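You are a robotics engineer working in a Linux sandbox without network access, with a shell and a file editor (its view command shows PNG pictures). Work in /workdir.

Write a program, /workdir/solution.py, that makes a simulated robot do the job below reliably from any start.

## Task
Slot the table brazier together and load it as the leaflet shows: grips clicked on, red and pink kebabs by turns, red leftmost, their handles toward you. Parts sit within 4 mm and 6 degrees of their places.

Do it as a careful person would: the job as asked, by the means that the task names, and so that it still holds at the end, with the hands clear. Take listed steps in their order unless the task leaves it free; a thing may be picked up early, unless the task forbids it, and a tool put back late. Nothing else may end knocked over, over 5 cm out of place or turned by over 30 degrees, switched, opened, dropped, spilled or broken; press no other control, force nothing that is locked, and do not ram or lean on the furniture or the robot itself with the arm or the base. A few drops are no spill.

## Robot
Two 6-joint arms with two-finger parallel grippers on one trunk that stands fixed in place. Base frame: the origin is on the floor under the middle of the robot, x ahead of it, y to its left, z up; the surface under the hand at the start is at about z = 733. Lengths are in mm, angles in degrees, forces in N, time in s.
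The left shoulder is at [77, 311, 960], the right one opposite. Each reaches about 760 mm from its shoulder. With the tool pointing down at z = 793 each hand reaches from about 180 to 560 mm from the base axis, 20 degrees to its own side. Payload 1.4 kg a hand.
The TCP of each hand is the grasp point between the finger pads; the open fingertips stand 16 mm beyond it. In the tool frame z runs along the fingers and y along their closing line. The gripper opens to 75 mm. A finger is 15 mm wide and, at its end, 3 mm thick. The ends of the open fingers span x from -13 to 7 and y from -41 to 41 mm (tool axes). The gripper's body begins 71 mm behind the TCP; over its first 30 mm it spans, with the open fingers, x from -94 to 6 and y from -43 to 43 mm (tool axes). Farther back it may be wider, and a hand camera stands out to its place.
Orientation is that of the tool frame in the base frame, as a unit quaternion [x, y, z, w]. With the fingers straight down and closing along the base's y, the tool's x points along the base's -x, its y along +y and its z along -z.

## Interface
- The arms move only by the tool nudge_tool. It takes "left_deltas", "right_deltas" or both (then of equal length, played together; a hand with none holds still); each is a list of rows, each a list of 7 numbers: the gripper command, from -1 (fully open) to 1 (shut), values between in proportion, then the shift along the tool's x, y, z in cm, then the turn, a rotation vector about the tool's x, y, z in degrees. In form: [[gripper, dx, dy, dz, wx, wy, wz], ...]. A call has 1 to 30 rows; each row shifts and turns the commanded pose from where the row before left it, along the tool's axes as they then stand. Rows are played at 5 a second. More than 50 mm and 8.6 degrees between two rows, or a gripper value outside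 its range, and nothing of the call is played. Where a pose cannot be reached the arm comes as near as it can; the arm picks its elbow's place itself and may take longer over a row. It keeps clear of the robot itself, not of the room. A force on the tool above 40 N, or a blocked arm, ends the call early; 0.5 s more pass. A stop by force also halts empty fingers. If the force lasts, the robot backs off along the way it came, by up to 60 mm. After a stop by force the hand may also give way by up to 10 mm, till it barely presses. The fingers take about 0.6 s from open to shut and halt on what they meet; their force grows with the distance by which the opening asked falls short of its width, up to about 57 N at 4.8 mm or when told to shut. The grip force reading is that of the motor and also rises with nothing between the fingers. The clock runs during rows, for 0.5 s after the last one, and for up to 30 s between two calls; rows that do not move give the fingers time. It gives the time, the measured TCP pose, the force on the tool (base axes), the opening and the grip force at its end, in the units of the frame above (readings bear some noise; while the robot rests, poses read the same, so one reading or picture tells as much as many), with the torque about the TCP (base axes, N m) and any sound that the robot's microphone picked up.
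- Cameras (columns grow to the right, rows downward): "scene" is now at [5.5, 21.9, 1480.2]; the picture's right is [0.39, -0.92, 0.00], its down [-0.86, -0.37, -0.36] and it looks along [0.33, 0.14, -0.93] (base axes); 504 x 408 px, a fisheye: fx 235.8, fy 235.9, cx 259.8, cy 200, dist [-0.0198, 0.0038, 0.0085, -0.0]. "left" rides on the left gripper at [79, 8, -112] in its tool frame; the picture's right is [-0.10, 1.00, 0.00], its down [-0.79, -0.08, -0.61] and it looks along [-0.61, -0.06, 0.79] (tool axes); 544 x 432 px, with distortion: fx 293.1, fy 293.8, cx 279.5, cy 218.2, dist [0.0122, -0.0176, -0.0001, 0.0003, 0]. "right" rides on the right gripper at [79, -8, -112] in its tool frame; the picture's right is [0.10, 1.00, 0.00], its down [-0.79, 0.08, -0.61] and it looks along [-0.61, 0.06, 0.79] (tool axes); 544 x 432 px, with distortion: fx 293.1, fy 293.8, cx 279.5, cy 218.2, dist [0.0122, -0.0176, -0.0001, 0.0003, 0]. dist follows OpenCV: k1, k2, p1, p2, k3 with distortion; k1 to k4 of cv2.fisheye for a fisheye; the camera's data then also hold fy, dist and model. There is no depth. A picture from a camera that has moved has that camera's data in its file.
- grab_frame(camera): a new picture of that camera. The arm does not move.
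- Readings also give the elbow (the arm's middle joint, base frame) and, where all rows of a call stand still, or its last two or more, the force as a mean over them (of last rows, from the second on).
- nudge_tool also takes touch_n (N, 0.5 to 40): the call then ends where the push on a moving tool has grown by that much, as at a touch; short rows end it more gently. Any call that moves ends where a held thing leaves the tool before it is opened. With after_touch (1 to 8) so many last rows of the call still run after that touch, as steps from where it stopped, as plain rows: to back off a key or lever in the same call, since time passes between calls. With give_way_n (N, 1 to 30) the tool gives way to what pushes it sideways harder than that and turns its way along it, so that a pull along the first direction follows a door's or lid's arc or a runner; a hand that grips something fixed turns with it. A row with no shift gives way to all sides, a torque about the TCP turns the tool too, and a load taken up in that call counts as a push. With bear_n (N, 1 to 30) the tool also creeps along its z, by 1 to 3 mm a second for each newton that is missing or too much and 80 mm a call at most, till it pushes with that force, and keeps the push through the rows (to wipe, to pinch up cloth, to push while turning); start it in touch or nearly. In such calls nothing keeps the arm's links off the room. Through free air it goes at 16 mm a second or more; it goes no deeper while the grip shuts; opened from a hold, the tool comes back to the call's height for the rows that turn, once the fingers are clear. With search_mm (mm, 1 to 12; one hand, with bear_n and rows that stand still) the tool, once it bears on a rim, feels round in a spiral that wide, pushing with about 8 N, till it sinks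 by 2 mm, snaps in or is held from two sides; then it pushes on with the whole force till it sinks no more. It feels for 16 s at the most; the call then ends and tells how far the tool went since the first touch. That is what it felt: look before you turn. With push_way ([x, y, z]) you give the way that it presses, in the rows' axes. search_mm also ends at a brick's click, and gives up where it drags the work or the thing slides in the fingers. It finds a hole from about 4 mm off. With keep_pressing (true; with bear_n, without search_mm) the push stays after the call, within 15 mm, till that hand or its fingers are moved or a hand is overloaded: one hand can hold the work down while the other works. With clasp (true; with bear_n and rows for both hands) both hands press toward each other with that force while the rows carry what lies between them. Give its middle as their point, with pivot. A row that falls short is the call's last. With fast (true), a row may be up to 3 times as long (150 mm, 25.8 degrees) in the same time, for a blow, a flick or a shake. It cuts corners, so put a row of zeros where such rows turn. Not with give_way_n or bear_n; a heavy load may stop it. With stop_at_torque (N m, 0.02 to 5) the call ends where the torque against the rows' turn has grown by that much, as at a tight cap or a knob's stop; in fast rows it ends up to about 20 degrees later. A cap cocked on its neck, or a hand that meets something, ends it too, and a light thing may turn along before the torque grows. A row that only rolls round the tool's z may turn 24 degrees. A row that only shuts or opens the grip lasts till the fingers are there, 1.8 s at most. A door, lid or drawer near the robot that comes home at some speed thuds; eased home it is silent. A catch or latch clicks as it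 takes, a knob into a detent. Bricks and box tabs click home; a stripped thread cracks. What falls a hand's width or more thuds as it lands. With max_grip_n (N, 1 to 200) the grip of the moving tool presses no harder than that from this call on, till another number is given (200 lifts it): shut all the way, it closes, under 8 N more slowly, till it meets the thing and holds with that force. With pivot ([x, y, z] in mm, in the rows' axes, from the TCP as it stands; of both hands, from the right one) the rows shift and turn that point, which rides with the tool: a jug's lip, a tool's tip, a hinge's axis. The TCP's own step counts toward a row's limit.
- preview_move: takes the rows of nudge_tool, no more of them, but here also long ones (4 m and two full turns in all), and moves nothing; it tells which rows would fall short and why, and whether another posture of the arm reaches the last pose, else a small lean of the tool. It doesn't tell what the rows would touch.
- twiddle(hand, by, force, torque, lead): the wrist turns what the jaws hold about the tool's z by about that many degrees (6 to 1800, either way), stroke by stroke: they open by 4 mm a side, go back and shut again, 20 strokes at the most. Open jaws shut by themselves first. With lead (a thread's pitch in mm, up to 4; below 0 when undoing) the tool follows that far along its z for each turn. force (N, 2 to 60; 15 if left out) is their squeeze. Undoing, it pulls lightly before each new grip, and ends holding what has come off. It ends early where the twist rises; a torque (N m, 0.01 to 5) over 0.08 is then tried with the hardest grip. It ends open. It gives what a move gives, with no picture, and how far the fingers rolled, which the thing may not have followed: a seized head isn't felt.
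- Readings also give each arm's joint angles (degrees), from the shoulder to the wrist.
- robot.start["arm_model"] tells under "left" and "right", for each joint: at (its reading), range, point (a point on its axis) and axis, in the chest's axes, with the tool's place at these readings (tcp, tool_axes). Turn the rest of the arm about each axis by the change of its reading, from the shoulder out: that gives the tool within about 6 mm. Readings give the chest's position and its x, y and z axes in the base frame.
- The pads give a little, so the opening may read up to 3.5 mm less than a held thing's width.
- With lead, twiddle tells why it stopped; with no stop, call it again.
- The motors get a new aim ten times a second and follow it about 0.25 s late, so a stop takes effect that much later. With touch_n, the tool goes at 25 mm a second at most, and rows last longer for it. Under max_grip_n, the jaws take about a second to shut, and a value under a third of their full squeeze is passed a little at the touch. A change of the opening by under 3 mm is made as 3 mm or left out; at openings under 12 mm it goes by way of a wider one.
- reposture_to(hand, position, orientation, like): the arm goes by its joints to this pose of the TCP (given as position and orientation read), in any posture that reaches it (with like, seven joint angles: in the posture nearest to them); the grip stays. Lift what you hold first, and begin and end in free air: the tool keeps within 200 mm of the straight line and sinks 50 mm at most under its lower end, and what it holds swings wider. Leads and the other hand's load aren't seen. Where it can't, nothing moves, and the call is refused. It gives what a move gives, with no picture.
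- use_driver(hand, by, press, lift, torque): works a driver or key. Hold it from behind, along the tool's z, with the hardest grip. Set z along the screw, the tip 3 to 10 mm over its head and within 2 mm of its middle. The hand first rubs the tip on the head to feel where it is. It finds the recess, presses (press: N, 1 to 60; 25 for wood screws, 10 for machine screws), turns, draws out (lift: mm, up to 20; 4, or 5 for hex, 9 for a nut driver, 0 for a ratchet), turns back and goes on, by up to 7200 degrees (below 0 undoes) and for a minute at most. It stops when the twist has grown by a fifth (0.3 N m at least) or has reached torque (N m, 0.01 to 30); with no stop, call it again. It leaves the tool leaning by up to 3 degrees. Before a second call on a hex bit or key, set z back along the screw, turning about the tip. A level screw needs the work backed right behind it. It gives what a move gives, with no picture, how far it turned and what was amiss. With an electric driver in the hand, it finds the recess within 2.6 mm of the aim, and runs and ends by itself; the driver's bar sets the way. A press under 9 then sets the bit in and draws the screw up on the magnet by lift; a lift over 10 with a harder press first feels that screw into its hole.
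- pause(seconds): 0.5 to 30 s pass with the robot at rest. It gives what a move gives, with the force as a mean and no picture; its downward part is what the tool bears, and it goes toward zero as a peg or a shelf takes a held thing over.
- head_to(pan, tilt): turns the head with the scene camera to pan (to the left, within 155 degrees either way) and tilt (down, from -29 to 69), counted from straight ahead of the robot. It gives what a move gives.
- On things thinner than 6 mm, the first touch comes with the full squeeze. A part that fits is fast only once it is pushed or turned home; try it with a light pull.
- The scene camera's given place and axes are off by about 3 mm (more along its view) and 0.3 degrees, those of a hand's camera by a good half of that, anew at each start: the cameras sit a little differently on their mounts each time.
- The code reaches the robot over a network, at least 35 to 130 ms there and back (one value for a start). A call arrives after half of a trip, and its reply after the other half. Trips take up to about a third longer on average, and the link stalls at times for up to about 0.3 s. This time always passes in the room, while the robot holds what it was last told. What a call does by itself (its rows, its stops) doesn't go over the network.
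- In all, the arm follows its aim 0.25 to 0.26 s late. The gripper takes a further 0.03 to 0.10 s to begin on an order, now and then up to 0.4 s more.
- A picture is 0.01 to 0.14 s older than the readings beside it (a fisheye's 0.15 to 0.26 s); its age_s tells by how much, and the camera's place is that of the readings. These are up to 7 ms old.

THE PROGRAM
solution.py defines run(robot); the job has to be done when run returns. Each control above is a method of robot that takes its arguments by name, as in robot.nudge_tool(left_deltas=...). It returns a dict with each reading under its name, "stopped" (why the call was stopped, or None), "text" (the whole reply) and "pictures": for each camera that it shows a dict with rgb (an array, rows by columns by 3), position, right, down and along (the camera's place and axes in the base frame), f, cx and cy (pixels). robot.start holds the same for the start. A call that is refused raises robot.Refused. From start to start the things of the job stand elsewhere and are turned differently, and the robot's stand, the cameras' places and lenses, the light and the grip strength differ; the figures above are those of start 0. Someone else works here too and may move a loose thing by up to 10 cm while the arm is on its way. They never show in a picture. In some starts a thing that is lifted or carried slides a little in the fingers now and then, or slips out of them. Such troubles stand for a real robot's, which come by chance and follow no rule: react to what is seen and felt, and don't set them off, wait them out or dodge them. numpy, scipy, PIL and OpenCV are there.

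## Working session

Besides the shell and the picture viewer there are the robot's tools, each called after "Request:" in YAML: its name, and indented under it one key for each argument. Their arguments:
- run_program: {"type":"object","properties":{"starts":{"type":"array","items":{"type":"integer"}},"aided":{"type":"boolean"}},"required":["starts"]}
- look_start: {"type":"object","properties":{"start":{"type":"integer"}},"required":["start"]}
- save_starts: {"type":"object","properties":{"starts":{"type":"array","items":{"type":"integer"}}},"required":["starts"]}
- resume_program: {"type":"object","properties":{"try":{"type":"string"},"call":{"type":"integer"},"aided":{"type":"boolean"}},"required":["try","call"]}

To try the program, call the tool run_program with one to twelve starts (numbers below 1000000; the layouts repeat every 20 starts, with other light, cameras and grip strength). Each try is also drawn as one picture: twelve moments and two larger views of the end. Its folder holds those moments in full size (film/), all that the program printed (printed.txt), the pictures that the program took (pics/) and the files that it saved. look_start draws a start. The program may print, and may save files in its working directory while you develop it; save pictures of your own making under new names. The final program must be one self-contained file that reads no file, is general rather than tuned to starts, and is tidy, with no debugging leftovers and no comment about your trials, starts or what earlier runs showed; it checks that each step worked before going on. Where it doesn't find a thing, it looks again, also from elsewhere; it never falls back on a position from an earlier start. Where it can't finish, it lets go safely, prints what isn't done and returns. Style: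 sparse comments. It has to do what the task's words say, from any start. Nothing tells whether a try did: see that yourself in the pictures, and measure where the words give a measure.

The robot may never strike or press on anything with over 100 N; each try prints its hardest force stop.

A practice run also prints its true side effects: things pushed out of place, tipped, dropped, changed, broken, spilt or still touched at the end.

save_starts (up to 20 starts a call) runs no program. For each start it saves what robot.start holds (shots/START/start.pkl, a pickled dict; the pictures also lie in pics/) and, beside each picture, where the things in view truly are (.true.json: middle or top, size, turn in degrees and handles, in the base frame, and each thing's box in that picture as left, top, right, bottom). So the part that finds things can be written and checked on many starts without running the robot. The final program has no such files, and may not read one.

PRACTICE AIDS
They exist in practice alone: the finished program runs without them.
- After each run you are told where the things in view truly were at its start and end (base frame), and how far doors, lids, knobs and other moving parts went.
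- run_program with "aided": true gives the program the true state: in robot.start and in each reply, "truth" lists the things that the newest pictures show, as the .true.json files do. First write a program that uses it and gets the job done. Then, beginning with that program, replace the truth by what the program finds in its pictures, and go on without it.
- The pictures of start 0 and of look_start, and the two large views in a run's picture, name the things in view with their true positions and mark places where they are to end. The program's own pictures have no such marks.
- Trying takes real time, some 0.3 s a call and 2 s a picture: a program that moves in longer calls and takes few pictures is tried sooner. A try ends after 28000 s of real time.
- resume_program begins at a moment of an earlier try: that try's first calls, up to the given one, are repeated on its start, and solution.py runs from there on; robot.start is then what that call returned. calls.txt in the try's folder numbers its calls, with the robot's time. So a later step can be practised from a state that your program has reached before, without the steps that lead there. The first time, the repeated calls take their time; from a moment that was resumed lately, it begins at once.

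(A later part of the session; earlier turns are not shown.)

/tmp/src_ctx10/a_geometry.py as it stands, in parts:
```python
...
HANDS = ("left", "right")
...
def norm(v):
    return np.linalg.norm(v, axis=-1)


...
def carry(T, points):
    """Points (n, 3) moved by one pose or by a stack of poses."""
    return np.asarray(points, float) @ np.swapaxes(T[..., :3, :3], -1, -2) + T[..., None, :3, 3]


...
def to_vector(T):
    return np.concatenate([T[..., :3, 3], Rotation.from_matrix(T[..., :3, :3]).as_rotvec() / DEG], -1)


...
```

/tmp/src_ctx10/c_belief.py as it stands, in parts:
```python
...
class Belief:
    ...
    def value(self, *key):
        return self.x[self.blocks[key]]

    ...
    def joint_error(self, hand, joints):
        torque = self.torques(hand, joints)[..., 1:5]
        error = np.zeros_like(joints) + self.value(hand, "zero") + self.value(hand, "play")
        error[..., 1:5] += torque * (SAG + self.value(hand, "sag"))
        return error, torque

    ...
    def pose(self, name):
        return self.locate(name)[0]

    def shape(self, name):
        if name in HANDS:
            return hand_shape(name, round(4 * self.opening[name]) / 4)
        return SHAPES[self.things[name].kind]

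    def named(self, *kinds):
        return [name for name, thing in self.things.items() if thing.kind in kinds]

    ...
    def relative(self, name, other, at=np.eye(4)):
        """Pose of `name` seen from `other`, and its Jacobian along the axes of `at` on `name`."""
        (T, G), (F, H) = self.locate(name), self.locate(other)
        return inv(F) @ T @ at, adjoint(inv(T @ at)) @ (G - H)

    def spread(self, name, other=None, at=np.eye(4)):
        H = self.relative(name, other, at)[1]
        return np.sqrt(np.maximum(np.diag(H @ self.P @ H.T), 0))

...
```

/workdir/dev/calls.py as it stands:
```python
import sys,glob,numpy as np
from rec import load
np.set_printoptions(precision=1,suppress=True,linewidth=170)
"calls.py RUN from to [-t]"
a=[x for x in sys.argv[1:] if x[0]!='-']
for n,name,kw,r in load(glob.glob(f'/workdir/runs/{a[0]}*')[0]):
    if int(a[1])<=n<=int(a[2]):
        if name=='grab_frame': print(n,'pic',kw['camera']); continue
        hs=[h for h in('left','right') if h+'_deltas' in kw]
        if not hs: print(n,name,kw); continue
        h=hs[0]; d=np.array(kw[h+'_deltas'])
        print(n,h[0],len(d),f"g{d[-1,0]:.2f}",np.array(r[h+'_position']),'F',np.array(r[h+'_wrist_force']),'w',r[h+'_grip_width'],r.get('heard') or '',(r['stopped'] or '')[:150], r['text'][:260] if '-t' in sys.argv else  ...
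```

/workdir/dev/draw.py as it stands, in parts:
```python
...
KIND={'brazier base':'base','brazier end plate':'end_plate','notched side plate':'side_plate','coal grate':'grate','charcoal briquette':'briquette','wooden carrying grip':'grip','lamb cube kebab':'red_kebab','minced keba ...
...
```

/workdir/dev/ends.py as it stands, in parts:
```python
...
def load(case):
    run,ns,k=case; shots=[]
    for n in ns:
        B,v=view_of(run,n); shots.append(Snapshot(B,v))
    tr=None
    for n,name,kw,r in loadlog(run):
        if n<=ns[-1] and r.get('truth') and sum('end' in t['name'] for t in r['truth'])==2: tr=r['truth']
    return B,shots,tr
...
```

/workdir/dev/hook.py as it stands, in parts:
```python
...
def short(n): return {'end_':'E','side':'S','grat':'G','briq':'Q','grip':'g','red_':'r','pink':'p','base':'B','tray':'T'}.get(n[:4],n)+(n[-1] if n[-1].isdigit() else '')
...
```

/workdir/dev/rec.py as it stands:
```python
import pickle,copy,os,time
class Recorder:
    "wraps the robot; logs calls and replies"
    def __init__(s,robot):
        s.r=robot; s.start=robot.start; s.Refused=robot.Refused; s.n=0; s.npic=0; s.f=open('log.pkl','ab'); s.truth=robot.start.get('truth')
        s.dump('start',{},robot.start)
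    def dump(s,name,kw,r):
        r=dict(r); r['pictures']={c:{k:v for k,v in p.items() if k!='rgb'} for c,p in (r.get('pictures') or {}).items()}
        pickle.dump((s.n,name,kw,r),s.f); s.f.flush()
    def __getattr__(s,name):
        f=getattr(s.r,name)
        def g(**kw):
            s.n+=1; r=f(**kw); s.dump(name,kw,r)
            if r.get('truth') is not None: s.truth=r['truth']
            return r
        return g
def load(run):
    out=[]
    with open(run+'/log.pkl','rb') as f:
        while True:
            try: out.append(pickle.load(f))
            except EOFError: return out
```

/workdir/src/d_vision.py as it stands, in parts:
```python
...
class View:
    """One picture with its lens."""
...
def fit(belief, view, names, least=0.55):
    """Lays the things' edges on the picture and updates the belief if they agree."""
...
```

```bash
cd /workdir/dev; python3 lg.py 052_start105 170 330 -p | cut -c1-260
```

```text
  [177] R G:43/85/2.2 E2:15/87/1.0 Q1:10/84/1.3 S1*:40/86/1.3
  placed [0.3 0.5 -0.2 0.2 -0. 0.3]
CK 177 S1 clock 312 t=340
  choose ('left', 'side_plate2') flat [2.7 0. 60.3 -0. -153. -0. ] 4.2
  [181] L G:108/81/2.6 Q2:15/100/1.1 S2*:49/75/1.5
  at grasp [-0.3 -0.4 0.5]
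  closed 2.8 [0.1 0. 0.5 0.3 0.2 -0.1]
  [187] L G:121/81/3.1 Q2:14/98/1.1 S2*:37/89/0.6
  in hand 2.8 [0.4 0. 0.7 -0.2 0.3 0.1]
CK 187 S1 clock 330 t=355
  put side_plate2 left ('side_plate', 1) [3.4 inf]
  [190] L S1:60/66/1.2 Q1:16/28/0.4 Q2:15/14/1.0 S2*:37/89/0.4 B*:8/76/2.5
  blind [-0.3 -0.2 74.3 -0. -0.1 0.1]
  [194] L S1:64/89/2.8 Q2:13/16/1.1 Q1:13/34/0.6 S2*:37/92/0.3 B*:9/81/0.3
  [195] R G:70/91/2.2 S1:57/33/1.4 E2:25/35/1.7 S2*:40/54/2.0 B*:12/100/2.7
  mouth [-9.1 13.2 74.3 0.2 0.5 -2.2] [2.6 1.1 1.4 0.4 1.3 0.5]
  dip (0, 0) [-2.3 -1.1 63.8 -0.5 0.7 0.2] [0.5 -1.9 8.5]
  dip (0, 1.5) [-3.1 -0.2 63. -0.4 1. 0.3] [1.3 -2.4 7.7]
  dip (0, -1.5) [-2. -2.3 63. -0.4 0.9 -0. ] [0.4 -1.5 7.7]
  dip (2, 0) [0.1 -2.8 63.7 -0.6 0.9 0.1] [2.1 -1.3 8.4]
  dip (-2, 0) [-3.8 -2.3 63. -0.5 0.7 0. ] [1.6 -1.3 7.8]
  blind [1.2 -1. 74.5 0. 0.2 -0.1]
  [219] L S1:63/64/1.6 Q1:14/26/0.6 Q2:15/10/0.2 S2*:37/91/0.3 B*:8/88/2.4
  [220] R G:70/93/2.0 E2:25/48/2.4 S1:57/28/1.6 S2*:41/61/2.2 B*:12/97/2.2
  mouth [-0.3 -1.6 77.5 -0. -0.6 -0.1] [2.1 1. 0.6 0.4 0.5 0.5]
  dip (0, 0) [-0.4 -1.1 65.1 -0.3 0.2 0.6] [0.5 -0.2 9.9]
  dip (0, 1.5) [-0.9 -2. 65.2 -0.6 0.5 0.9] [2.6 -0.4 9.9]
  dip (0, -1.5) [-0.4 -2.2 65.6 -0.4 0.3 0.3] [-0.1 -0.1 10.4]
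  dip (2, 0) [1.7 -2.1 65.3 -0.5 0.2 0.4] [1.2 -0.1 10.1]
  dip (-2, 0) [-1.7 -0.6 65.2 -0.1 0.2 0.4] [0.1 0.5 10.1]
  blind [-0.7 -0.5 70.3 0.3 -0.2 0. ]
  [246] L S1:64/66/1.7 Q2:14/15/0.3 Q1:13/30/0.5 S2*:37/85/0.4 B*:8/88/2.4
  [247] R G:70/91/1.8 E2:25/41/2.1 S1:54/33/1.9 S2*:40/59/1.7 B*:11/97/2.2
  mouth [-0.8 -0.7 70.7 0.5 -0.2 0.5] [2.1 0.9 0.6 0.3 0.5 0.5]
  dip (0, 0) [-0.7 -1.7 65.5 -0.4 0.4 0.6] [0.7 0.1 10.3]
  dip (0, 1.5) [-0.9 -1.4 65.3 -0.8 0.1 0.3] [1.6 -0.2 10.1]
  dip (0, -1.5) [-0.8 -3. 65.8 -0.5 0.2 0.4] [0.5 -0.1 10.6]
  dip (2, 0) [0.2 -1.1 65.4 -0.3 0.4 0.5] [0.3 -0.9 10.1]
  dip (-2, 0) [-2.2 -0.8 65.3 -0.3 0.1 0.2] [-0.1 0.4 10.2]
  !! f_motion.Setback: side_plate2 does not go in carry_on:32 carry_on:294 put:246
CK 273 S1 clock 448 t=539
  put side_plate2 left ('side_plate', 1) [3.4 inf]
  [275] L S1:60/70/2.3 Q1:17/24/0.5 Q2:17/11/1.1 S2*:37/90/0.3 B*:8/94/2.4
  blind [1. 0.4 73.3 0.2 -0.1 0.1]
  [279] L S1:63/86/3.6 Q2:13/13/0.5 Q1:14/37/0.6 S2*:37/85/0.3 B*:9/94/0.4
  [280] R E1:30/61/3.8 T:10/82/2.1 r1:10/70/1.0 S2*:45/56/2.1 B*:10/97/1.5
  mouth [-5. 10.5 74. 0.7 1.3 -1.6] [1.2 1.7 1. 0.5 0.4 0.4]
  dip (0, 0) [-1.7 -0.1 53.9 0.3 0.5 -0.2] [-0.1 -1.2 -1.1]
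  down [-3.2 -1.3 34.8 -0.6 0.9 -0.1] [0.4 -2.1 10.5]
  blind [-0.9 -0.3 73.9 0.2 -0. -0.1]
  [288] L S1:64/59/4.2 Q1:11/48/0.6 Q2:13/7/0.1 S2*:36/93/0.3 B*:9/85/0.5
  [289] R E1:30/60/2.4 T:10/82/0.8 r1:10/73/0.4 S2*:44/67/1.6 B*:10/99/0.7
  mouth [-1.7 -6.5 72.1 0.9 -0.4 -0. ] [0.9 1.6 0.9 0.5 0.4 0.4]
  dip (0, 0) [-0.5 -0.6 53.8 -0.1 0.1 -0.6] [-0.9 -0.2 -1.2]
  down [-2.2 -2.4 5.7 -1.1 0.6 -0.4] [1.4 -1.4 8.4]
  [301] R T:10/94/0.2 E1:25/91/1.8 r1:9/70/0.2 S2*:44/80/2.5
  placed [0.6 -0.6 0.3 0.6 0.2 -0. ]
CK 301 S2 clock 486 t=598
  choose ('left', 'grate') flat [0. -2. 23.6 -114. 114. 24.2] 1.3
  [305] L G*:216/93/5.7
  at grasp [-0. 0.7 0.7]
  closed 5.9 [-0.2 0.3 0.1 -0.4 -0.3 0.1]
  [311] L G*:240/95/1.5
  in hand 5.9 [-0.5 0. -1. -0.1 -0.6 0.1]
CK 311 S2 clock 502 t=610
  put grate left ('grate', 0) [inf 0.8]
  [313] L S2:29/89/1.0 E2:11/80/0.4 G*:241/93/0.9 B*:0/0/0.0
  blind [-0.2 0.6 77.4 -0.1 0. 0.3]
  [316] L S1:54/91/3.7 E1:16/86/3.6 E2:12/29/1.0 G*:241/92/0.7 B*:0/0/0.0
  [317] R E2:17/74/0.8 S1:39/96/2.9 Q2:15/97/1.3 G*:94/83/3.9 B*:5/44/0.4
  mouth [1.2 -2.4 79. 0.5 -0. 0.4] [0.3 0.2 0.2 0.2 0.1 0.1]
  dip (0, 0) [-0.5 -0.4 60.6 -0.2 -0. 0.1] [-0.4 0.8 0.6]
  down [0.2 -0.1 -0.9 -0. 0. -0.2] [-0. -0.2 2.1]
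  [329] R E2:15/85/0.9 Q2:15/97/0.9 S1:34/93/0.7 G*:59/86/0.7
  placed [0.6 -0.2 -0.2 -0. 0.1 -0.7]
CK 329 G clock 529 t=639
  choose ('left', 'briquette2') edge [0.9 0. 4.9 179.3 0. -15.7] 2.8
```

```bash
cd /workdir/dev; cat show.py; cat t43.py; cat driver.py | head -150
```

```text
# show.py RUN n1 n2 ... [-s scale] [-c cols] [-b (prior)] [-r raw]
from draw import *
import pickle,sys,glob
a=sys.argv[1:]; opt=lambda k,d:(type(d)(a.pop(a.index(k)+1)),a.remove(k))[0] if k in a else d
sc=opt('-s',1.0); cols=opt('-c',3); crop=opt('-x',''); flags=[x for x in a if x[0]=='-']; a=[x for x in a if x[0]!='-']
run=sorted(glob.glob(f'/workdir/runs/*{a[0]}*'))[-1]; ims=[]
for n in a[1:]:
    c,p,b0,B,txt=pickle.load(open(f'{run}/obs/{n}.pk','rb'))
    if '-b' in flags: B=pickle.loads(b0)
    if '-r' in flags: B.things={'x':SimpleNamespace(kind='grip',parent=None,local=np.eye(4))}; B.renew(('x',),[1]*6)
    ims.append(overlay(B,View(c,p),list(B.things),scale=sc,text=f'{n} {txt}',crop=[int(x) for x in crop.split(',')] if crop else None))
sheet(ims,min(cols,len(ims)),'/workdir/v/o.png')
# truth of things per picture, and belief's
from hook import *
from rec import load
import glob
run=glob.glob(f'/workdir/runs/{sys.argv[1]}*')[0]; lo,hi=int(sys.argv[2]),int(sys.argv[3]); key=sys.argv[4:]
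for n,name,kw,r in load(run):
    if lo<=n<=hi and r.get('truth') and name=='grab_frame':
        print(n,kw['camera'],[(t['centre'],t['yaw'],t['tilt']) for t in r['truth'] if any(k in t['name'] for k in key)])
        if os.path.exists(f'{run}/obs/{n}.pk'):
            c,p,b0,B,txt=pickle.load(open(f'{run}/obs/{n}.pk','rb'))
            for m in B.things:
                if any(k in m for k in key):
                    T=B.pose(m); print('     ',m,carry(T,[B.shape(m).middle])[0],round(heading(T),1),'tilt',(T[:2,2]/DEG), to_vector(B.relative(m,B.things[m].parent)[0]) if B.things[m].parent else '')
import sys,os; sys.path[:0]=['/workdir/src','/workdir/dev']
import traceback
from j_job import *
from hook import *
notes(); watch(Watcher)
RESUME=None
STEPS=999
DROPS={}
TOPPLE={}
class Dev(Job):
    steps=0; doom=None; tested=set(); dice=np.random.default_rng(int(os.getcwd().split('start')[-1])+1000*int(os.getcwd().split('/')[-1][:3]))
    def step(s):
        checkpoint(s,' '.join(map(short,list(s.placed)[-1:]))+f" clock {s.reply['clock']:.0f} "+(errs(s.belief,s.robot.truth) if s.robot.truth else ''))
        Dev.steps+=1
        if Dev.steps>STEPS: raise KeyboardInterrupt
        return Job.step(s)
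    def seize(s,hand,name,g):
        Dev.doom=None; Job.seize(s,hand,name,g)
        if name not in Dev.tested and Dev.dice.random()<DROPS.get(KINDS[name],0):
            Dev.doom=30. if Dev.dice.random()<0.3 else Dev.dice.uniform(80,380)
        Dev.tested.add(name)
    def carry_on(s,hand,name,due):
        if KINDS[name] in TOPPLE and s.belief.things[name].parent:
            ang=TOPPLE.pop(KINDS[name]); B=s.belief; sh=B.shape(name); local=inv(B.relative(name,hand)[0])
            x,y,a=Dev.dice.uniform((230,-150,0),(560,520,360),(8000,3)).T
            rest=shift(x,y)@turn('z',a); P=shift(z=8)@grounded(sh,rest@turn('x',ang))
            room=floor_room(B,set(B.things)-{name},carry(grounded(sh,rest@turn('x',90)),sh.skin)).min(1)
            ok=np.argsort(-room*((B.solve(hand,P@local)[1]>5)&(B.solve(hand,shift(z=90)@P@local)[1]>5)))[:200]
            k=next(k for k in ok if clearance(B,hand,P[k]@local)>1)
            s.go(hand,shift(z=60)@P[k]@local); s.glide(hand,P[k]@local); log('    TOPPLE',to_vector(P[k]))
            s.jaws(hand,70); s.glide(hand,shift(z=80)@B.pose(hand)); s.jaws(hand,0,6); raise Setback('toppled')
        return Job.carry_on(s,hand,name,due)
    def play(s,hand,commands,**o):
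        B=s.belief
        if Dev.doom is not None and B.held(hand) and commands.any():
            P=forward(hand,commands); way=np.r_[0,np.cumsum(gap(P[:-1],P[1:])[0])]
            if way[-1]>Dev.doom:
                k=int(np.searchsorted(way,Dev.doom)); Dev.doom=None
                Job.play(s,hand,commands[:k+1],**o); s.command[hand]=commands[k]; s.aim[hand]=B.joints[hand]
                log('    DROP',B.held(hand),centre(B,B.held(hand)[0]))
                s.jaws(hand,min(75,B.opening[hand]+30)); s.jaws(hand,0,6)
                return 'the held thing left the tool'
            Dev.doom-=way[-1]
        return Job.play(s,hand,commands,**o)
def run(robot):
    R=Dev(Recorder(robot))
    if RESUME: restore(R,*RESUME)
    try: R.work()
    except KeyboardInterrupt: pass
    except Exception: log(traceback.format_exc())
    checkpoint(R,'end')
```

```bash
cd /workdir/dev; python3 show.py 052_start105 190 194 195 280 -s 1.6 -c 2; python3 lg.py 052_start105 120 182 -p | cut -c1-220
```

```text
  [121] R G:47/88/1.3 E2:32/92/0.9 E1*:45/84/1.5
  taking [-0.9 -0.3 1.2]
  closed 2.8 [1.1 -0.8 0.7 0.2 -0.2 0.1]
  [129] R G:47/86/2.9 E2:34/90/1.0 E1*:36/98/0.8
CK 129 E2 clock 233 E1:5/1/16 t=234
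  put end_plate1 right ('end_plate', 1) [inf 0.4]
  [131] R T:10/86/1.9 r3:13/90/0.5 r1:13/87/0.6 E1*:36/97/0.5 B*:11/100/0.9
  blind [-0.5 0. 26.7 0. 0.2 -0.1]
  [135] R T:10/89/1.0 r1:15/87/0.7 r3:11/84/0.4 E1*:36/94/0.5 B*:12/90/1.6
  [136] L Q1:17/93/1.3 r2:10/51/0.6 p1:9/50/1.1 E1*:41/92/4.4 B*:11/94/0.7
  mouth [-0.7 0.4 27.1 0. 0.1 0. ] [0.3 0.2 0.4 0.1 0.2 0.1]
  dip (0, 0) [0.4 -0.3 10.8 0.1 -0.1 -0.2] [0.2 -0.5 0.8]
  down [0.7 -0.2 -0.8 0.1 -0.1 -0.2] [0.5 -0.4 2.2]
  [146] L Q1:17/93/1.0 B:11/94/1.0 r3:12/59/0.8 E1*:42/92/1.0
  placed [0.5 0.1 -0.2 -0.4 -0. -0. ]
CK 146 E1 clock 258 t=267
  choose ('left', 'side_plate1') flat [1.9 0. 60.7 177.8 0. -28.2] 1.1
  [151] L G:121/86/3.7 S2:51/86/1.0 S1*:56/82/1.7
  at grasp [0.8 -0.4 0.2]
  closed 2.8 [-1. -0.4 0.7 0. -0.2 -0.1]
  [158] L G:125/87/2.6 S2:61/83/0.7 S1*:38/87/0.4
  in hand 2.8 [-0.2 -0. 0.7 -0.1 -0.4 0.1]
CK 158 E1 clock 279 t=286
  put side_plate1 left ('side_plate', 0) [0.6 inf]
  [161] L E1:28/86/1.1 Q1:19/95/3.7 g1:9/87/1.0 S1*:38/95/0.3 B*:11/99/0.8
  blind [0.7 0.4 72.7 -0.1 0.1 0.1]
  [164] L E1:29/84/2.2 Q1:19/93/1.8 g1:10/77/0.5 S1*:38/94/0.4 B*:12/100/0.8
  [165] R G:43/87/0.8 E2:15/89/0.3 Q1:10/84/1.2 S1*:52/84/0.5 B*:7/96/0.2
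  mouth [1.3 0. 73.1 -0.2 0.1 0.1] [0.4 0.2 0.3 0.1 0.1 0.1]
  dip (0, 0) [-0. 1.5 55.6 -0.1 -0.1 -0.3] [-1.5 -0.1 0.6]
  down [1.3 0.6 -1.1 0.2 -0.1 0.2] [-0.5 1.3 2. ]
  [177] R G:43/85/2.2 E2:15/87/1.0 Q1:10/84/1.3 S1*:40/86/1.3
  placed [0.3 0.5 -0.2 0.2 -0. 0.3]
CK 177 S1 clock 312 t=340
  choose ('left', 'side_plate2') flat [2.7 0. 60.3 -0. -153. -0. ] 4.2
  [181] L G:108/81/2.6 Q2:15/100/1.1 S2*:49/75/1.5
  at grasp [-0.3 -0.4 0.5]
  closed 2.8 [0.1 0. 0.5 0.3 0.2 -0.1]
```

View /workdir/v/o.png

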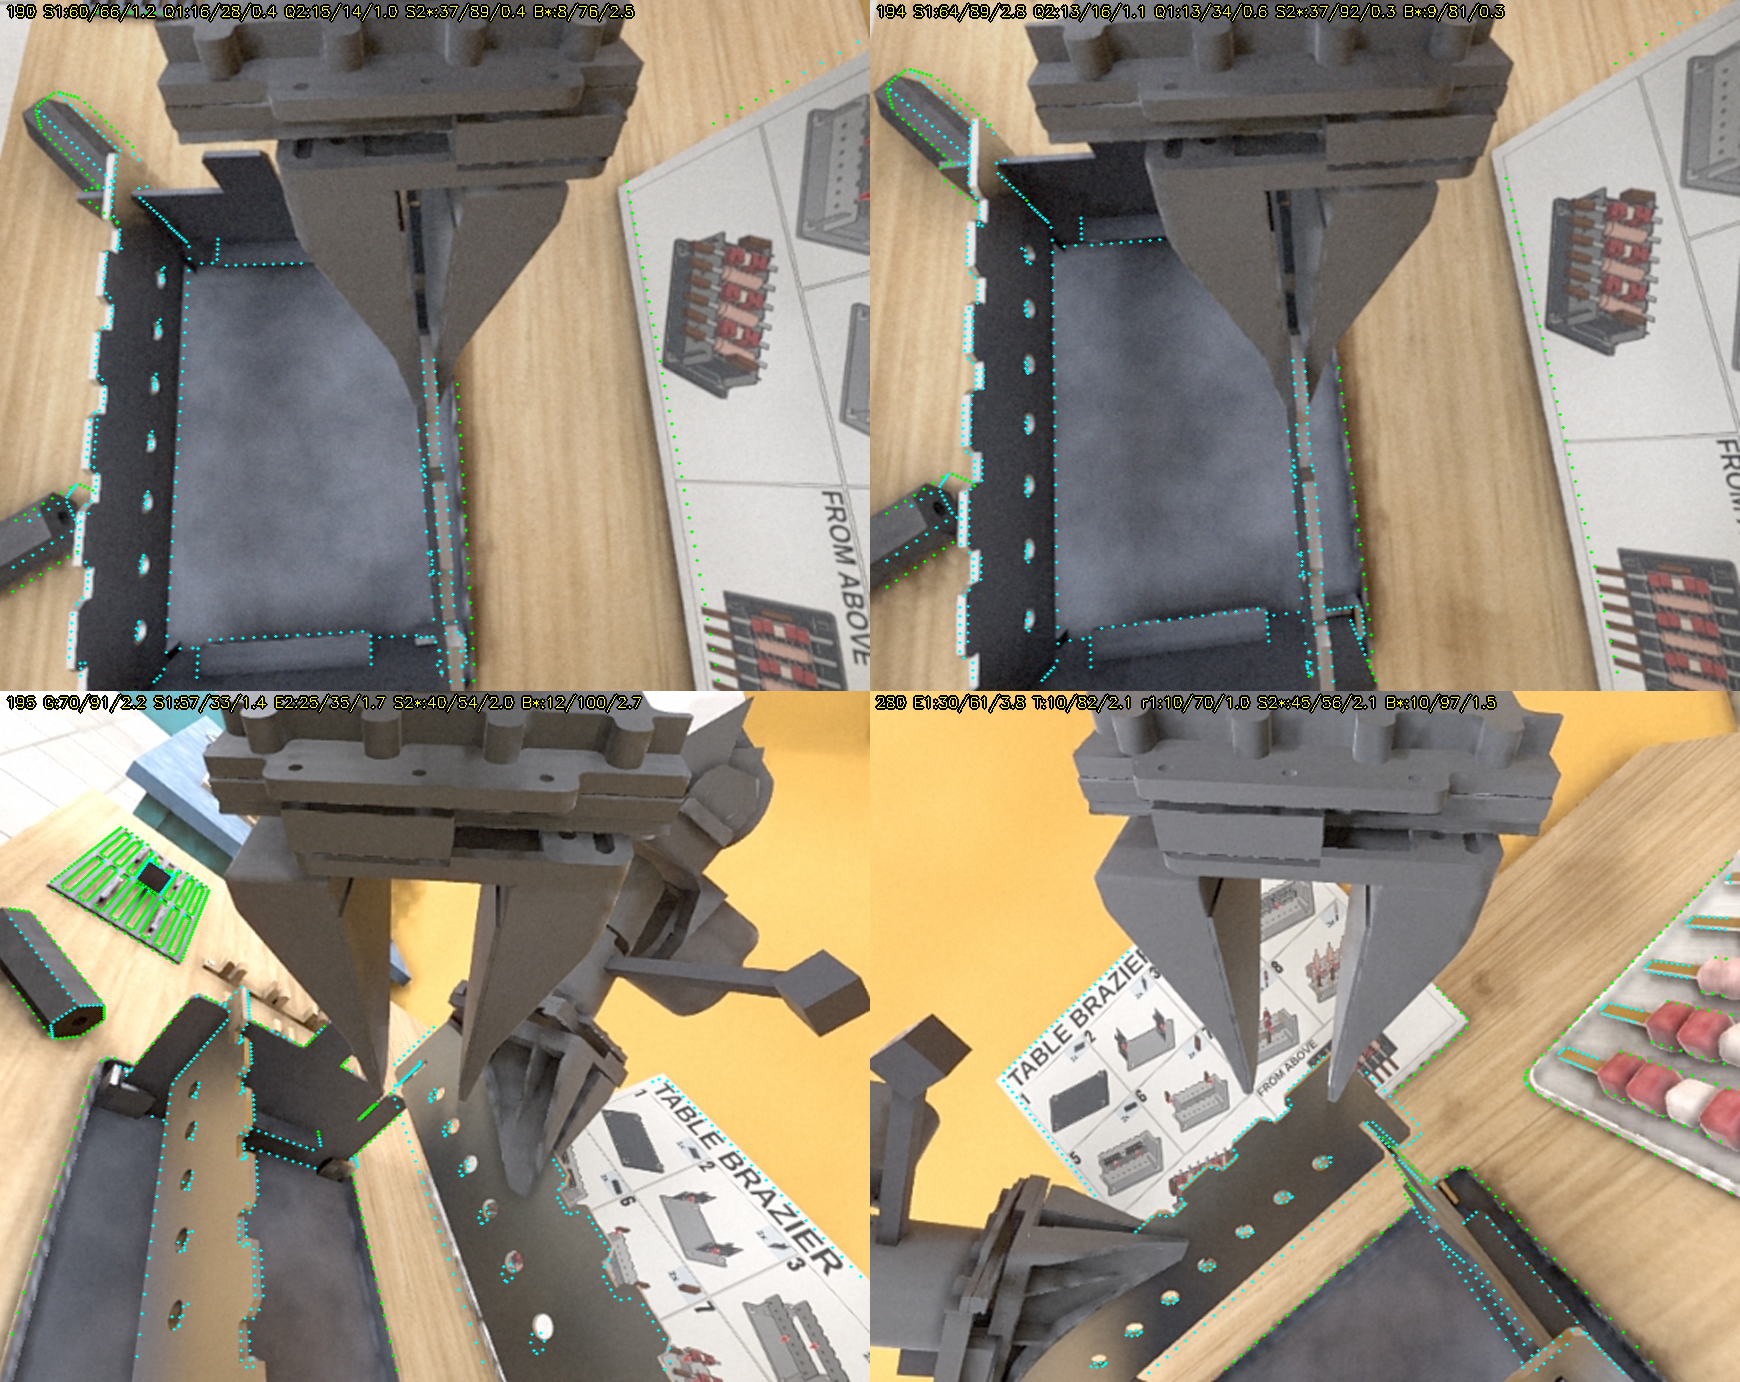

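```bash
cd /workdir/dev; cat hook.py | head -120; cat > t57.py <<'EOF'
# refit one picture with a freer camera
from draw import *
from j_job import *
import pickle,sys,glob
run=sorted(glob.glob(f'/workdir/runs/*{sys.argv[1]}*'))[-1]
for n in sys.argv[2:]:
    c,p,b0,B,txt=pickle.load(open(f'{run}/obs/{n}.pk','rb'))
    B=pickle.loads(b0); v=View(c,p); print(n,txt)
    names=[m for m in B.named(*LANDMARKS) if B.things[m].parent not in HANDS]
    print(' spread cam vs base',B.spread(v.key,'base'), 'joints',B.joints[c], 'torque',B.joint_error(c,B.joints[c])[1])
    for loose in (0,0.3,0.8):
        A=copy.deepcopy(B); b=A.blocks[c,'play']; A.P[b,b]+=np.eye(6)*loose**2
        T0=A.relative(c,'base')[0]
        f=fit(A,v,names)
        print('  loose',loose,'seen',round(f.seen),'q',round(f.quality,2),'step',round(f.step,1),'tool moved',to_vector(inv(T0)@A.relative(c,'base')[0]),'play',A.value(c,'play'))
        print('     ',{m:(round(g.seen),round(g.quality,2)) for m in names for g in [fit(copy.deepcopy(A),v,[m])] if g.seen>3})
EOF
python3 t57.py 052_start105 190 194 275 288
```

```text
import sys,os,time,pickle; sys.path[:0]=['/workdir/src','/workdir/dev']
import d_vision, g_looking
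from draw import *
from rec import Recorder
np.set_printoptions(precision=1,suppress=True,linewidth=170)
LOG=None; T0=time.time()
def log(*a):
    global LOG
    if LOG is None: LOG=open('dev.log','a')
    print(*a,file=LOG,flush=True)
def truth_things(B,truth,sig=1.5,seed=0):
    cnt={}; rng=np.random.default_rng(seed)
    for t in truth:
        k,T=true_pose(t); sg=[sig,sig,.3,.1,.1,1]
        if 'plate' in k: sg=[sig,sig,.5,1,.3,1]
        if k in('grate','briquette','grip'): T[2,3]+=TABLE-carry(T,SHAPES[k].corners)[:,2].min()
        if t['tilt']>45: sg=[sig,.5,sig,.5,1,.5] if k=='grip' else [2,2,2,2,2,2]
        if 'kebab' in k:
            sg=[2,sig,.5,3,1,1]; T[2,3]=751.7
        cnt[k]=cnt.get(k,0)+1; n=k if k in('base','grate') else f'{k}{cnt[k]}'; B.put(n,k,T,sg)
        if k=='end_plate' and t['tilt'] in(98,99) and t['centre'][2]<=745: snap(B,n)
    sp=min(B.named('side_plate'),key=lambda n:B.pose(n)[0,3])
    B.put('rack','rack',shift(*B.pose(sp)[:2,3],TABLE)@turn('z',-90),[1]*6)
    kb=B.named('red_kebab','pink_kebab')
    B.put('tray','tray',shift(*np.mean([carry(B.pose(n),[[-35,0,0]])[0] for n in kb],0)[:2],TABLE)@turn('z',heading(B.pose(kb[0]))),[2,2,.3,.1,.1,1])
    B.fence=np.array([B.pose('tray')[1,3]-380,B.pose('rack')[1,3]+450])
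def watch(cls):
    "logs each observation and keeps picture + belief"
    pic,obs=cls.picture,cls.observe
    def picture(s,c):
        s._view=pic(s,c); s._before=pickle.dumps(slim(s.belief)); return s._view
    def observe(s,c,focus=(),*a,**k):
        r=obs(s,c,focus,*a,**k); n=s.robot.n
        txt=' '.join(f"{short(n_)}{'*' if n_ in focus else ''}:{f.seen:.0f}/{f.quality*100:.0f}/{f.step:.1f}" for n_,f in r.items())
        log(f'  [{n}] {c[0].upper()} {txt}')
        v=s._view; os.makedirs('obs',exist_ok=True)
        pickle.dump((c,dict(rgb=v.rgb.astype('u1'),f=v.focal[0],fy=v.focal[1],cx=v.centre[0],cy=v.centre[1],dist=v.dist,model='fish' if v.fisheye else ''),s._before,slim(s.belief),txt),open(f'obs/{n}.pk','wb'))
        return r
    cls.picture,cls.observe=picture,observe
def slim(B):
    import copy; B=copy.copy(B); return B
def short(n): return {'end_':'E','side':'S','grat':'G','briq':'Q','grip':'g','red_':'r','pink':'p','base':'B','tray':'T'}.get(n[:4],n)+(n[-1] if n[-1].isdigit() else '')
def checkpoint(R,tag=''):
    d={k:v for k,v in R.__dict__.items() if k not in('robot','_view','_before','reply','view','shots')}
    pickle.dump(d,open(f'ck{R.robot.n}.pk','wb')); log(f'CHECKPOINT {R.robot.n} {tag} t={time.time()-T0:.0f}')
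def restore(R,run,n):
    R.__dict__.update(pickle.load(open(f'/workdir/runs/{run}/ck{n}.pk','rb'))); R.robot.n=n; R.take(R.robot.start)
    for p in R.placed.values(): p.__dict__.setdefault('on','base')
def state(R,h):
    r=R.reply; return f"lag{R.lag(h)} F{np.array(r[h+'_wrist_force'])} w{r[h+'_grip_width']} gf{r[h+'_gripper_force']} {r['stopped'] or ''}"
def snap(B,name):
    T=B.pose(name); p=T[:3,3]
    W=shift(p[0],p[1],0)@turn('z',heading(T))@turn('x',99.0); W[2,3]+=TABLE-carry(W,B.shape(name).corners)[:,2].min()
    B.put(name,'end_plate',W,[.2]*6); B.loosen(name,[1.5,1.5,0,0,0,1],shift(*carry(W,[(0,0,62)])[0]))
def upgrade(R):
    B=R.belief
    if not hasattr(B,'pressing'): B.pressing=dict.fromkeys(HANDS,0.0)
def tr(R,key):
    return [(t['centre'],t['yaw'],t['tilt']) for t in R.robot.truth if key in t['name']]

def err(B,n,tr):
    k=B.things[n].kind; T=B.pose(n); c=carry(T,[SHAPES[k].middle])[0]
    ts=[true_pose(t)[1] for t in tr if KIND.get(t['name'])==k]
    if not ts: return ''
    W=min(ts,key=lambda W:norm(carry(W,[SHAPES[k].middle])[0]-c))
    return f"{norm(carry(W,[SHAPES[k].middle])[0]-c):.0f}/{abs(wrap(heading(T)-heading(W),180)):.0f}"+(f"/{np.arccos(np.clip(T[:3,2]@W[:3,2],-1,1))/DEG:.0f}" if k in('grip','end_plate') else '')
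def errs(B,tr): return ' '.join(f'{short(n)}:{err(B,n,tr)}' for n in B.things if err(B,n,tr))
def notes():
    for m in ('g_looking','i_handling','j_job'): __import__(m).note=lambda *a:log('   ',*a)
190 S1:60/66/1.2 Q1:16/28/0.4 Q2:15/14/1.0 S2*:37/89/0.4 B*:8/76/2.5
 spread cam vs base [0.62654876 0.81615395 1.01676785 0.14101409 0.18061435 0.13105417] joints [ -19.30048822   58.4609764   -50.11303939   75.3549304   -23.19642415
 -113.99029871] torque [13.75013312  6.13501902  0.34593509  0.6851316 ]
  loose 0 seen 121 q 0.4 step 1.0 tool moved [ 1.42108547e-14  7.10542736e-15 -2.84217094e-14  0.00000000e+00
  0.00000000e+00  0.00000000e+00] play [-6.59230991e-03 -8.28328901e-03 -7.15099297e-03 -3.60381903e-02
 -6.41392051e-06 -8.60122343e-07]
      {'base': (9, np.float64(0.17)), 'side_plate1': (60, np.float64(0.66)), 'briquette1': (16, np.float64(0.29)), 'briquette2': (15, np.float64(0.16)), 'end_plate2': (9, np.float64(0.47)), 'end_plate1': (10, np.float64(0.57))}
  loose 0.3 seen 118 q 0.6 step 4.5 tool moved [-7.53378201 -6.90041992 -1.5949165   0.9464837  -0.49881283 -0.38372221] play [ 0.81412708  0.23372106 -0.23207496 -0.41438268  0.66951083  0.22175006]
      {'base': (8, np.float64(0.52)), 'side_plate1': (58, np.float64(0.6)), 'briquette1': (15, np.float64(0.77)), 'briquette2': (13, np.float64(0.95)), 'end_plate2': (11, np.float64(0.61)), 'end_plate1': (10, np.float64(0.81))}
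  loose 0.8 seen 117 q 0.71 step 3.0 tool moved [ -7.43922758 -10.21960276  -7.76280683   1.73255766  -0.10199546
  -0.84107315] play [ 1.2009718  -0.28145735 -0.28580535 -0.62221161  0.6157194  -0.22265518]
      {'base': (8, np.float64(0.71)), 'grate': (3, np.float64(0.7)), 'side_plate1': (57, np.float64(0.71)), 'briquette1': (15, np.float64(0.72)), 'briquette2': (14, np.float64(0.97)), 'end_plate2': (11, np.float64(0.77)), 'end_plate1': (8, np.float64(0.81))}
194 S1:64/89/2.8 Q2:13/16/1.1 Q1:13/34/0.6 S2*:37/92/0.3 B*:9/81/0.3
 spread cam vs base [1.92711125 3.82862581 1.17373769 0.32661755 0.33590696 0.3532852 ] joints [ -20.78025789   57.20298313  -45.08467173   71.06841409  -23.72476002
 -113.04214003] torque [13.68692001  6.17624913  0.36362424  0.6960757 ]
  loose 0 seen 122 q 0.68 step 3.4 tool moved [-0.12011155 -0.60711414  0.67416641 -0.57121316  0.1056889   0.55585486] play [-0.03650426  0.0221244   0.02567631 -0.01326507  0.00518903 -0.01865443]
      {'base': (9, np.float64(0.83)), 'side_plate1': (64, np.float64(0.89)), 'briquette1': (13, np.float64(0.38)), 'briquette2': (13, np.float64(0.16)), 'end_plate2': (12, np.float64(0.76)), 'end_plate1': (12, np.float64(0.73))}
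  loose 0.3 seen 122 q 0.71 step 2.3 tool moved [-0.4232262  -0.41168188  1.5429347  -0.66124091  0.07457702  0.57618596] play [-0.00343475  0.0949028   0.09305526  0.05942974 -0.04022351  0.30560471]
      {'base': (9, np.float64(0.83)), 'side_plate1': (64, np.float64(0.9)), 'briquette1': (13, np.float64(0.44)), 'briquette2': (13, np.float64(0.22)), 'end_plate2': (12, np.float64(0.83)), 'end_plate1': (12, np.float64(0.74))}
  loose 0.8 seen 121 q 0.79 step 3.2 tool moved [-0.57006684 -0.07307704  1.24703007 -0.52430614  0.16129525  0.68658915] play [ 0.42891497  0.26385762 -0.12888192  0.22936478 -0.48122915  1.63668663]
      {'base': (9, np.float64(0.79)), 'side_plate1': (64, np.float64(0.9)), 'briquette1': (13, np.float64(0.29)), 'briquette2': (12, np.float64(0.89)), 'end_plate2': (12, np.float64(0.93)), 'end_plate1': (12, np.float64(0.79))}
275 S1:60/70/2.3 Q1:17/24/0.5 Q2:17/11/1.1 S2*:37/90/0.3 B*:8/94/2.4
 spread cam vs base [1.59144165 2.1416249  1.1219264  0.35764453 0.31031871 0.35043391] joints [ -19.63928903   58.84251167  -50.44388223   76.68409869  -22.44943586
 -112.76508868] torque [13.72067867  6.07461135  0.28504436  0.67339815]
  loose 0 seen 131 q 0.38 step 1.5 tool moved [0. 0. 0. 0. 0. 0.] play [ 1.83833221e-07 -4.62221028e-08  9.65426324e-09  1.13306018e-04
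 -1.85082142e-05 -2.90046365e-09]
      {'base': (9, np.float64(0.14)), 'grate': (10, np.float64(0.24)), 'side_plate1': (60, np.float64(0.7)), 'briquette1': (17, np.float64(0.26)), 'briquette2': (16, np.float64(0.12)), 'end_plate2': (11, np.float64(0.4)), 'end_plate1': (11, np.float64(0.58))}
  loose 0.3 seen 130 q 0.62 step 5.0 tool moved [ -4.83539164 -10.42897581  -5.37711063   1.31349907  -0.19735891
  -0.63162799] play [ 0.90342067 -0.06186619 -0.58438944 -0.50937433  0.63555867 -0.0945901 ]
      {'base': (8, np.float64(0.92)), 'grate': (12, np.float64(0.73)), 'side_plate1': (57, np.float64(0.68)), 'briquette1': (16, np.float64(0.73)), 'briquette2': (15, np.float64(0.82)), 'end_plate2': (11, np.float64(0.51)), 'end_plate1': (9, np.float64(0.82))}
  loose 0.8 seen 126 q 0.73 step 3.6 tool moved [-10.59373081 -12.3537815   -2.81757821   0.91971744   0.07688484
  -0.71689162] play [ 1.22804863  0.69447837 -1.05329931 -0.37421483  0.67251262 -0.19598043]
      {'base': (8, np.float64(0.72)), 'grate': (12, np.float64(0.72)), 'side_plate1': (58, np.float64(0.82)), 'briquette1': (15, np.float64(0.55)), 'briquette2': (14, np.float64(0.69)), 'end_plate2': (11, np.float64(0.92)), 'end_plate1': (9, np.float64(0.65))}
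288 S1:64/59/4.2 Q1:11/48/0.6 Q2:13/7/0.1 S2*:36/93/0.3 B*:9/85/0.5
 spread cam vs base [3.05843658 1.87150189 1.17491054 0.3617697  0.47348323 0.38975726] joints [ -19.95089388   57.60085653  -45.2076038    70.32130204  -22.73329495
 -114.23192539] torque [13.7460674   6.20196972  0.38861195  0.67421169]
  loose 0 seen 125 q 0.43 step 2.9 tool moved [0. 0. 0. 0. 0. 0.] play [ 0.13870169 -0.01797539  0.01448235  0.03652636  0.06076891 -0.02579407]
      {'base': (9, np.float64(0.2)), 'side_plate1': (64, np.float64(0.59)), 'briquette1': (14, np.float64(0.39)), 'briquette2': (12, np.float64(0.14)), 'end_plate2': (13, np.float64(0.69)), 'end_plate1': (12, np.float64(0.63))}
  loose 0.3 seen 119 q 0.81 step 3.9 tool moved [-2.76275004 -7.40104081 -1.29097905  0.76528894 -0.29694215 -0.48621858] play [ 0.51622175  0.11538496 -0.39240356 -0.43154207  0.55031887 -0.15397422]
      {'base': (9, np.float64(0.79)), 'side_plate1': (65, np.float64(0.83)), 'briquette1': (11, np.float64(0.88)), 'briquette2': (12, np.float64(0.95)), 'end_plate2': (13, np.float64(0.8)), 'end_plate1': (10, np.float64(0.83))}
  loose 0.8 seen 119 q 0.8 step 2.4 tool moved [-3.10756242 -7.09252096 -1.12724543  0.85173361 -0.36028303 -0.48105979] play [ 0.51265666  0.34816499 -0.76045878 -0.26245537  0.79325146 -0.29783119]
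      {'base': (8, np.float64(0.7)), 'side_plate1': (64, np.float64(0.83)), 'briquette1': (10, np.float64(0.65)), 'briquette2': (12, np.float64(0.93)), 'end_plate2': (13, np.float64(0.82)), 'end_plate1': (11, np.float64(0.85))}
```

```bash
cd /workdir/dev; cat > t58.py <<'EOF'
# prior belief minus truth for things per picture
from hook import *
from rec import load
import glob
run=glob.glob(f'/workdir/runs/{sys.argv[1]}*')[0]; lo,hi=int(sys.argv[2]),int(sys.argv[3])
for n,name,kw,r in load(run):
    if lo<=n<=hi and r.get('truth') and name=='grab_frame' and os.path.exists(f'{run}/obs/{n}.pk'):
        c,p,b0,B,txt=pickle.load(open(f'{run}/obs/{n}.pk','rb')); A=pickle.loads(b0); out=[]
        for m in B.things:
            k=B.things[m].kind
            ts=[np.array(t['centre'],float) for t in r['truth'] if KIND.get(t['name'])==k]
            if ts and m in A.things and k in('side_plate','base','briquette','end_plate'):
                d=[carry(X.pose(m),[X.shape(m).middle])[0] for X in (A,B)]
                t=min(ts,key=lambda t:norm(t-d[0]))
                if norm(t-d[0])<40: out.append(f"{short(m)}{'h' if B.things[m].parent in HANDS else ''}{(d[0]-t).round().astype(int)}>{(d[1]-t).round().astype(int)}")
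        print(n,c[0],B.joints['left'].round(),' '.join(out).replace('  ',' '))
EOF
python3 t58.py 052_start105 150 305; grep -n LIMITS ../src/a_geometry.py; python3 calls.py 052_start105 186 197 | cut -c1-250
```

```text
151 l [  1.  33.   2.  58.  19. -87.] B[-3 3 3]>[-3 3 3] S1[-3 2 1]>[-3 2 1] S2[-3 2 1]>[-3 3 1] Q1[-3 2 -1]>[-3 2 -1] Q2[-2 3 -1]>[-2 3 -1] E2[-2 2 0]>[-2 2 0] E1[-2 2 0]>[-2 2 0]
158 l [  2.  33.   3.  58.  19. -86.] B[-3 3 3]>[-3 3 2] S1h[-3 2 0]>[-3 2 1] S2[-3 3 1]>[-3 3 1] Q1[-3 2 -1]>[-3 2 -1] Q2[-2 3 -1]>[-2 3 -1] E2[-2 2 0]>[-2 2 0] E1[-2 2 0]>[-2 2 0]
161 l [-38.  40. -28.  70. -12.  48.] B[-3 3 2]>[-3 3 2] S1h[-2 2 -1]>[-2 3 0] S2[-3 3 1]>[-3 3 1] Q1[-3 2 -1]>[-3 2 -1] Q2[-2 3 -1]>[-2 3 -1] E2[-2 2 0]>[-2 2 0] E1[-2 2 0]>[-3 3 0]
164 l [-38.  40. -23.  65. -12.  48.] B[-3 3 2]>[-3 3 2] S1h[-3 2 0]>[-3 3 1] S2[-3 3 1]>[-3 3 1] Q1[-3 2 -1]>[-3 2 -1] Q2[-2 3 -1]>[-2 3 -1] E2[-2 2 0]>[-2 2 0] E1[-3 3 0]>[-3 3 0]
165 r [-38.  40. -23.  65. -12.  48.] B[-3 3 2]>[-3 3 2] S1h[-3 3 1]>[-3 3 0] S2[-3 3 1]>[-3 3 1] Q1[-3 2 -1]>[-3 2 -1] Q2[-2 3 -1]>[-2 3 -1] E2[-2 2 0]>[-2 2 0] E1[-3 3 0]>[-3 3 0]
177 r [-38.  40. -19.  61. -13.  48.] B[-3 3 2]>[-3 3 2] S1[-2 2 1]>[-2 2 1] S2[-3 3 1]>[-3 3 1] Q1[-3 2 -1]>[-3 2 -1] Q2[-2 3 -1]>[-2 3 -1] E2[-2 2 1]>[-2 2 1] E1[-3 3 1]>[-3 3 1]
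181 l [-12.  53. -21.  69.  27.  78.] B[-3 3 2]>[-3 2 2] S1[-2 2 1]>[-2 2 1] S2[-3 3 1]>[-3 2 1] Q1[-3 2 -1]>[-3 2 -1] Q2[-2 3 -1]>[-2 3 -1] E2[-2 2 1]>[-2 2 1] E1[-3 3 1]>[-3 2 1]
187 l [-11.  52. -20.  68.  28.  79.] B[-3 2 2]>[-3 3 2] S1[-2 2 1]>[-2 2 1] S2h[-5 1 0]>[-3 2 1] Q1[-3 2 -1]>[-3 2 -1] Q2[-2 3 -1]>[-2 3 -1] E2[-2 2 1]>[-2 2 1] E1[-3 2 1]>[-3 2 1]
190 l [ -19.   58.  -50.   75.  -23. -114.] B[-3 3 2]>[-15 -5  2] S1[-2 2 1]>[-15 -3  1] S2h[-17 -6  1]>[-17 -6  1] Q1[-3 2 -1]>[-3 2 -1] Q2[-2 3 -1]>[-2 3 -1] E2[-2 2 1]>[-10 -5  1] E1[-3 2 1]>[-20 -5  1]
194 l [ -21.   57.  -45.   71.  -24. -113.] B[-15 -5  2]>[-15 -6  2] S1[-15 -3  1]>[-15 -6  1] S2h[-16 -6  2]>[-16 -6  2] Q1[-3 2 -1]>[-3 2 -1] Q2[-2 3 -1]>[-2 3 -1] E2[-10 -5  1]>[-13 -6  2] E1[-20 -5  1]>[-18 -7  0]
195 r [ -21.   57.  -45.   71.  -24. -113.] B[-15 -6  2]>[-2 3 2] S1[-15 -6  1]>[-1 2 1] S2h[-16 -6  2]>[-16 -6  2] Q1[-3 2 -1]>[-3 2 -1] Q2[-2 3 -1]>[-2 3 -1] E2[-13 -6  2]>[-2 2 1] E1[-18 -7  0]>[-2 2 0]
219 l [ -19.   59.  -49.   73.  -23. -114.] B[-2 3 2]>[-15 -2  2] S1[-1 2 1]>[-14  0  1] S2h[-16 -4  1]>[-16 -4  1] Q1[-3 2 -1]>[-3 2 -1] Q2[-2 3 -1]>[-2 3 -1] E2[-2 2 1]>[-11 -2  1] E1[-2 2 0]>[-19 -2  1]
220 r [ -19.   59.  -49.   73.  -23. -114.] B[-15 -2  2]>[-2 4 2] S1[-14  0  1]>[-2 4 1] S2h[-16 -4  1]>[-15 -6  5] Q1[-3 2 -1]>[-3 2 -1] Q2[-2 3 -1]>[-2 3 -1] E2[-11 -2  1]>[-2 4 1] E1[-19 -2  1]>[-3 4 1]
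246 l [ -19.   59.  -47.   71.  -24. -114.] B[-2 4 2]>[-14 -3  2] S1[-2 4 1]>[-13  0  0] S2h[-15 -6  4]>[-16 -6  4] Q1[-3 2 -1]>[-3 2 -1] Q2[-2 3 -1]>[-2 3 -1] E2[-2 4 1]>[-10 -2  0] E1[-3 4 1]>[-19 -2  2]
247 r [ -19.   59.  -47.   71.  -24. -114.] B[-14 -3  2]>[-2 5 2] S1[-13  0  0]>[-2 6 0] S2h[-16 -6  4]>[-16 -4  4] Q1[-3 2 -1]>[-3 2 -1] Q2[-2 3 -1]>[-2 3 -1] E2[-10 -2  0]>[-1 5 -1] E1[-19 -2  2]>[-4 5 1]
275 l [ -20.   59.  -50.   77.  -22. -113.] B[-3 4 2]>[-15 -4  2] S1[-3 4 0]>[-15  0  0] S2h[-17 -5  5]>[-17 -5  5] Q1[-3 2 -1]>[-3 2 -1] Q2[-2 3 -1]>[-2 3 -1] E2[-1 4 0]>[-11 -3 -1] E1[-4 4 1]>[-19 -3  3]
279 l [ -20.   56.  -41.   68.  -24. -113.] B[-15 -4  2]>[-13 -4  2] S1[-15  0  0]>[-12 -2  0] S2h[-13 -3  4]>[-13 -3  4] Q1[-3 2 -1]>[-3 2 -1] Q2[-2 3 -1]>[-2 3 -1] E2[-11 -3 -1]>[-10 -4  1] E1[-19 -3  3]>[-15 -4  0]
280 r [ -20.   56.  -41.   68.  -24. -113.] B[-13 -4  2]>[-4 3 2] S1[-12 -2  0]>[-4 3 -1] S2h[-13 -3  4]>[-13 -2  5] Q1[-3 2 -1]>[-3 2 -1] Q2[-2 3 -1]>[-2 3 -1] E2[-10 -4  1]>[-5 3 0] E1[-15 -4  0]>[-4 3 1]
288 l [ -20.   58.  -45.   70.  -23. -114.] B[-4 3 2]>[-10  3  3] S1[-4 4 -1]>[-11  6 -1] S2h[-12 -1  6]>[-12 -1  5] Q1[-3 2 -1]>[-3 2 -1] Q2[-2 3 -1]>[-2 3 -1] E2[-5 3 -1]>[-9 3 -1] E1[-4 3 1]>[-14  3  3]
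289 r [ -20.   58.  -45.   70.  -23. -114.] B[-10  3  3]>[-7 2 3] S1[-11  6 -1]>[-8 4 -1] S2h[-12 -1  5]>[-11 -2  6] Q1[-3 2 -1]>[-3 2 -1] Q2[-2 3 -1]>[-2 3 -1] E2[-10  3 -1]>[-9 3 0] E1[-14  4  3]>[-8 4 2]
301 r [ -20.   54.  -34.   61.  -23. -113.] B[-6 2 3]>[-5 2 3] S1[-7 4 -1]>[-6 3 0] S2[-8 1 3]>[-5 2 3] Q1[-3 2 -1]>[-3 2 -1] Q2[-2 3 -1]>[-2 3 -1] E2[-7 2 0]>[-6 2 1] E1[-7 3 1]>[-6 3 1]
305 l [ 30.  17.  42.  15. -11.  32.] B[-5 2 3]>[-5 2 3] S1[-6 3 0]>[-6 3 0] S2[-5 2 3]>[-5 2 3] Q1[-3 2 -1]>[-3 2 -1] Q2[-2 3 -1]>[-2 3 -1] E2[-6 2 1]>[-6 2 1] E1[-6 3 1]>[-6 3 1]
107:LIMITS = np.array([[-148, -88, -80, -88, -88, -118], [148, 118, 85, 88, 88, 118]], float)
186 l 8 g1.00 [499.3 328.6 850.1] F [ 7.3 -3.4 -5.5] w 2.8   
187 pic left
188 l 30 g1.00 [534.4  68.2 985.8] F [-11.1   3.2  -8.2] w 2.8   
189 l 7 g1.00 [533.   25.8 914.1] F [-4.3  0.7 -3.6] w 2.8   
190 pic left
191 l 3 g1.00 [523.9  13.2 916.8] F [-3.2  1.6 -6.6] w 2.8   
192 r 21 g0.36 [395.1  -8.2 941.8] F [-0.9 -1.5  1.1] w 23.8   
193 l 3 g1.00 [524.3  12.6 903.8] F [ 6.3 -1.9 -3.8] w 2.8   
194 pic left
195 pic right
196 l 6 g1.00 [537.6  21.3 897.1] F [-10.8   2.9  -5.4] w 2.8   
197 l 2 g1.00 [537.6  21.4 898.1] F [-0.6  0.3 -6.8] w 2.8   
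```

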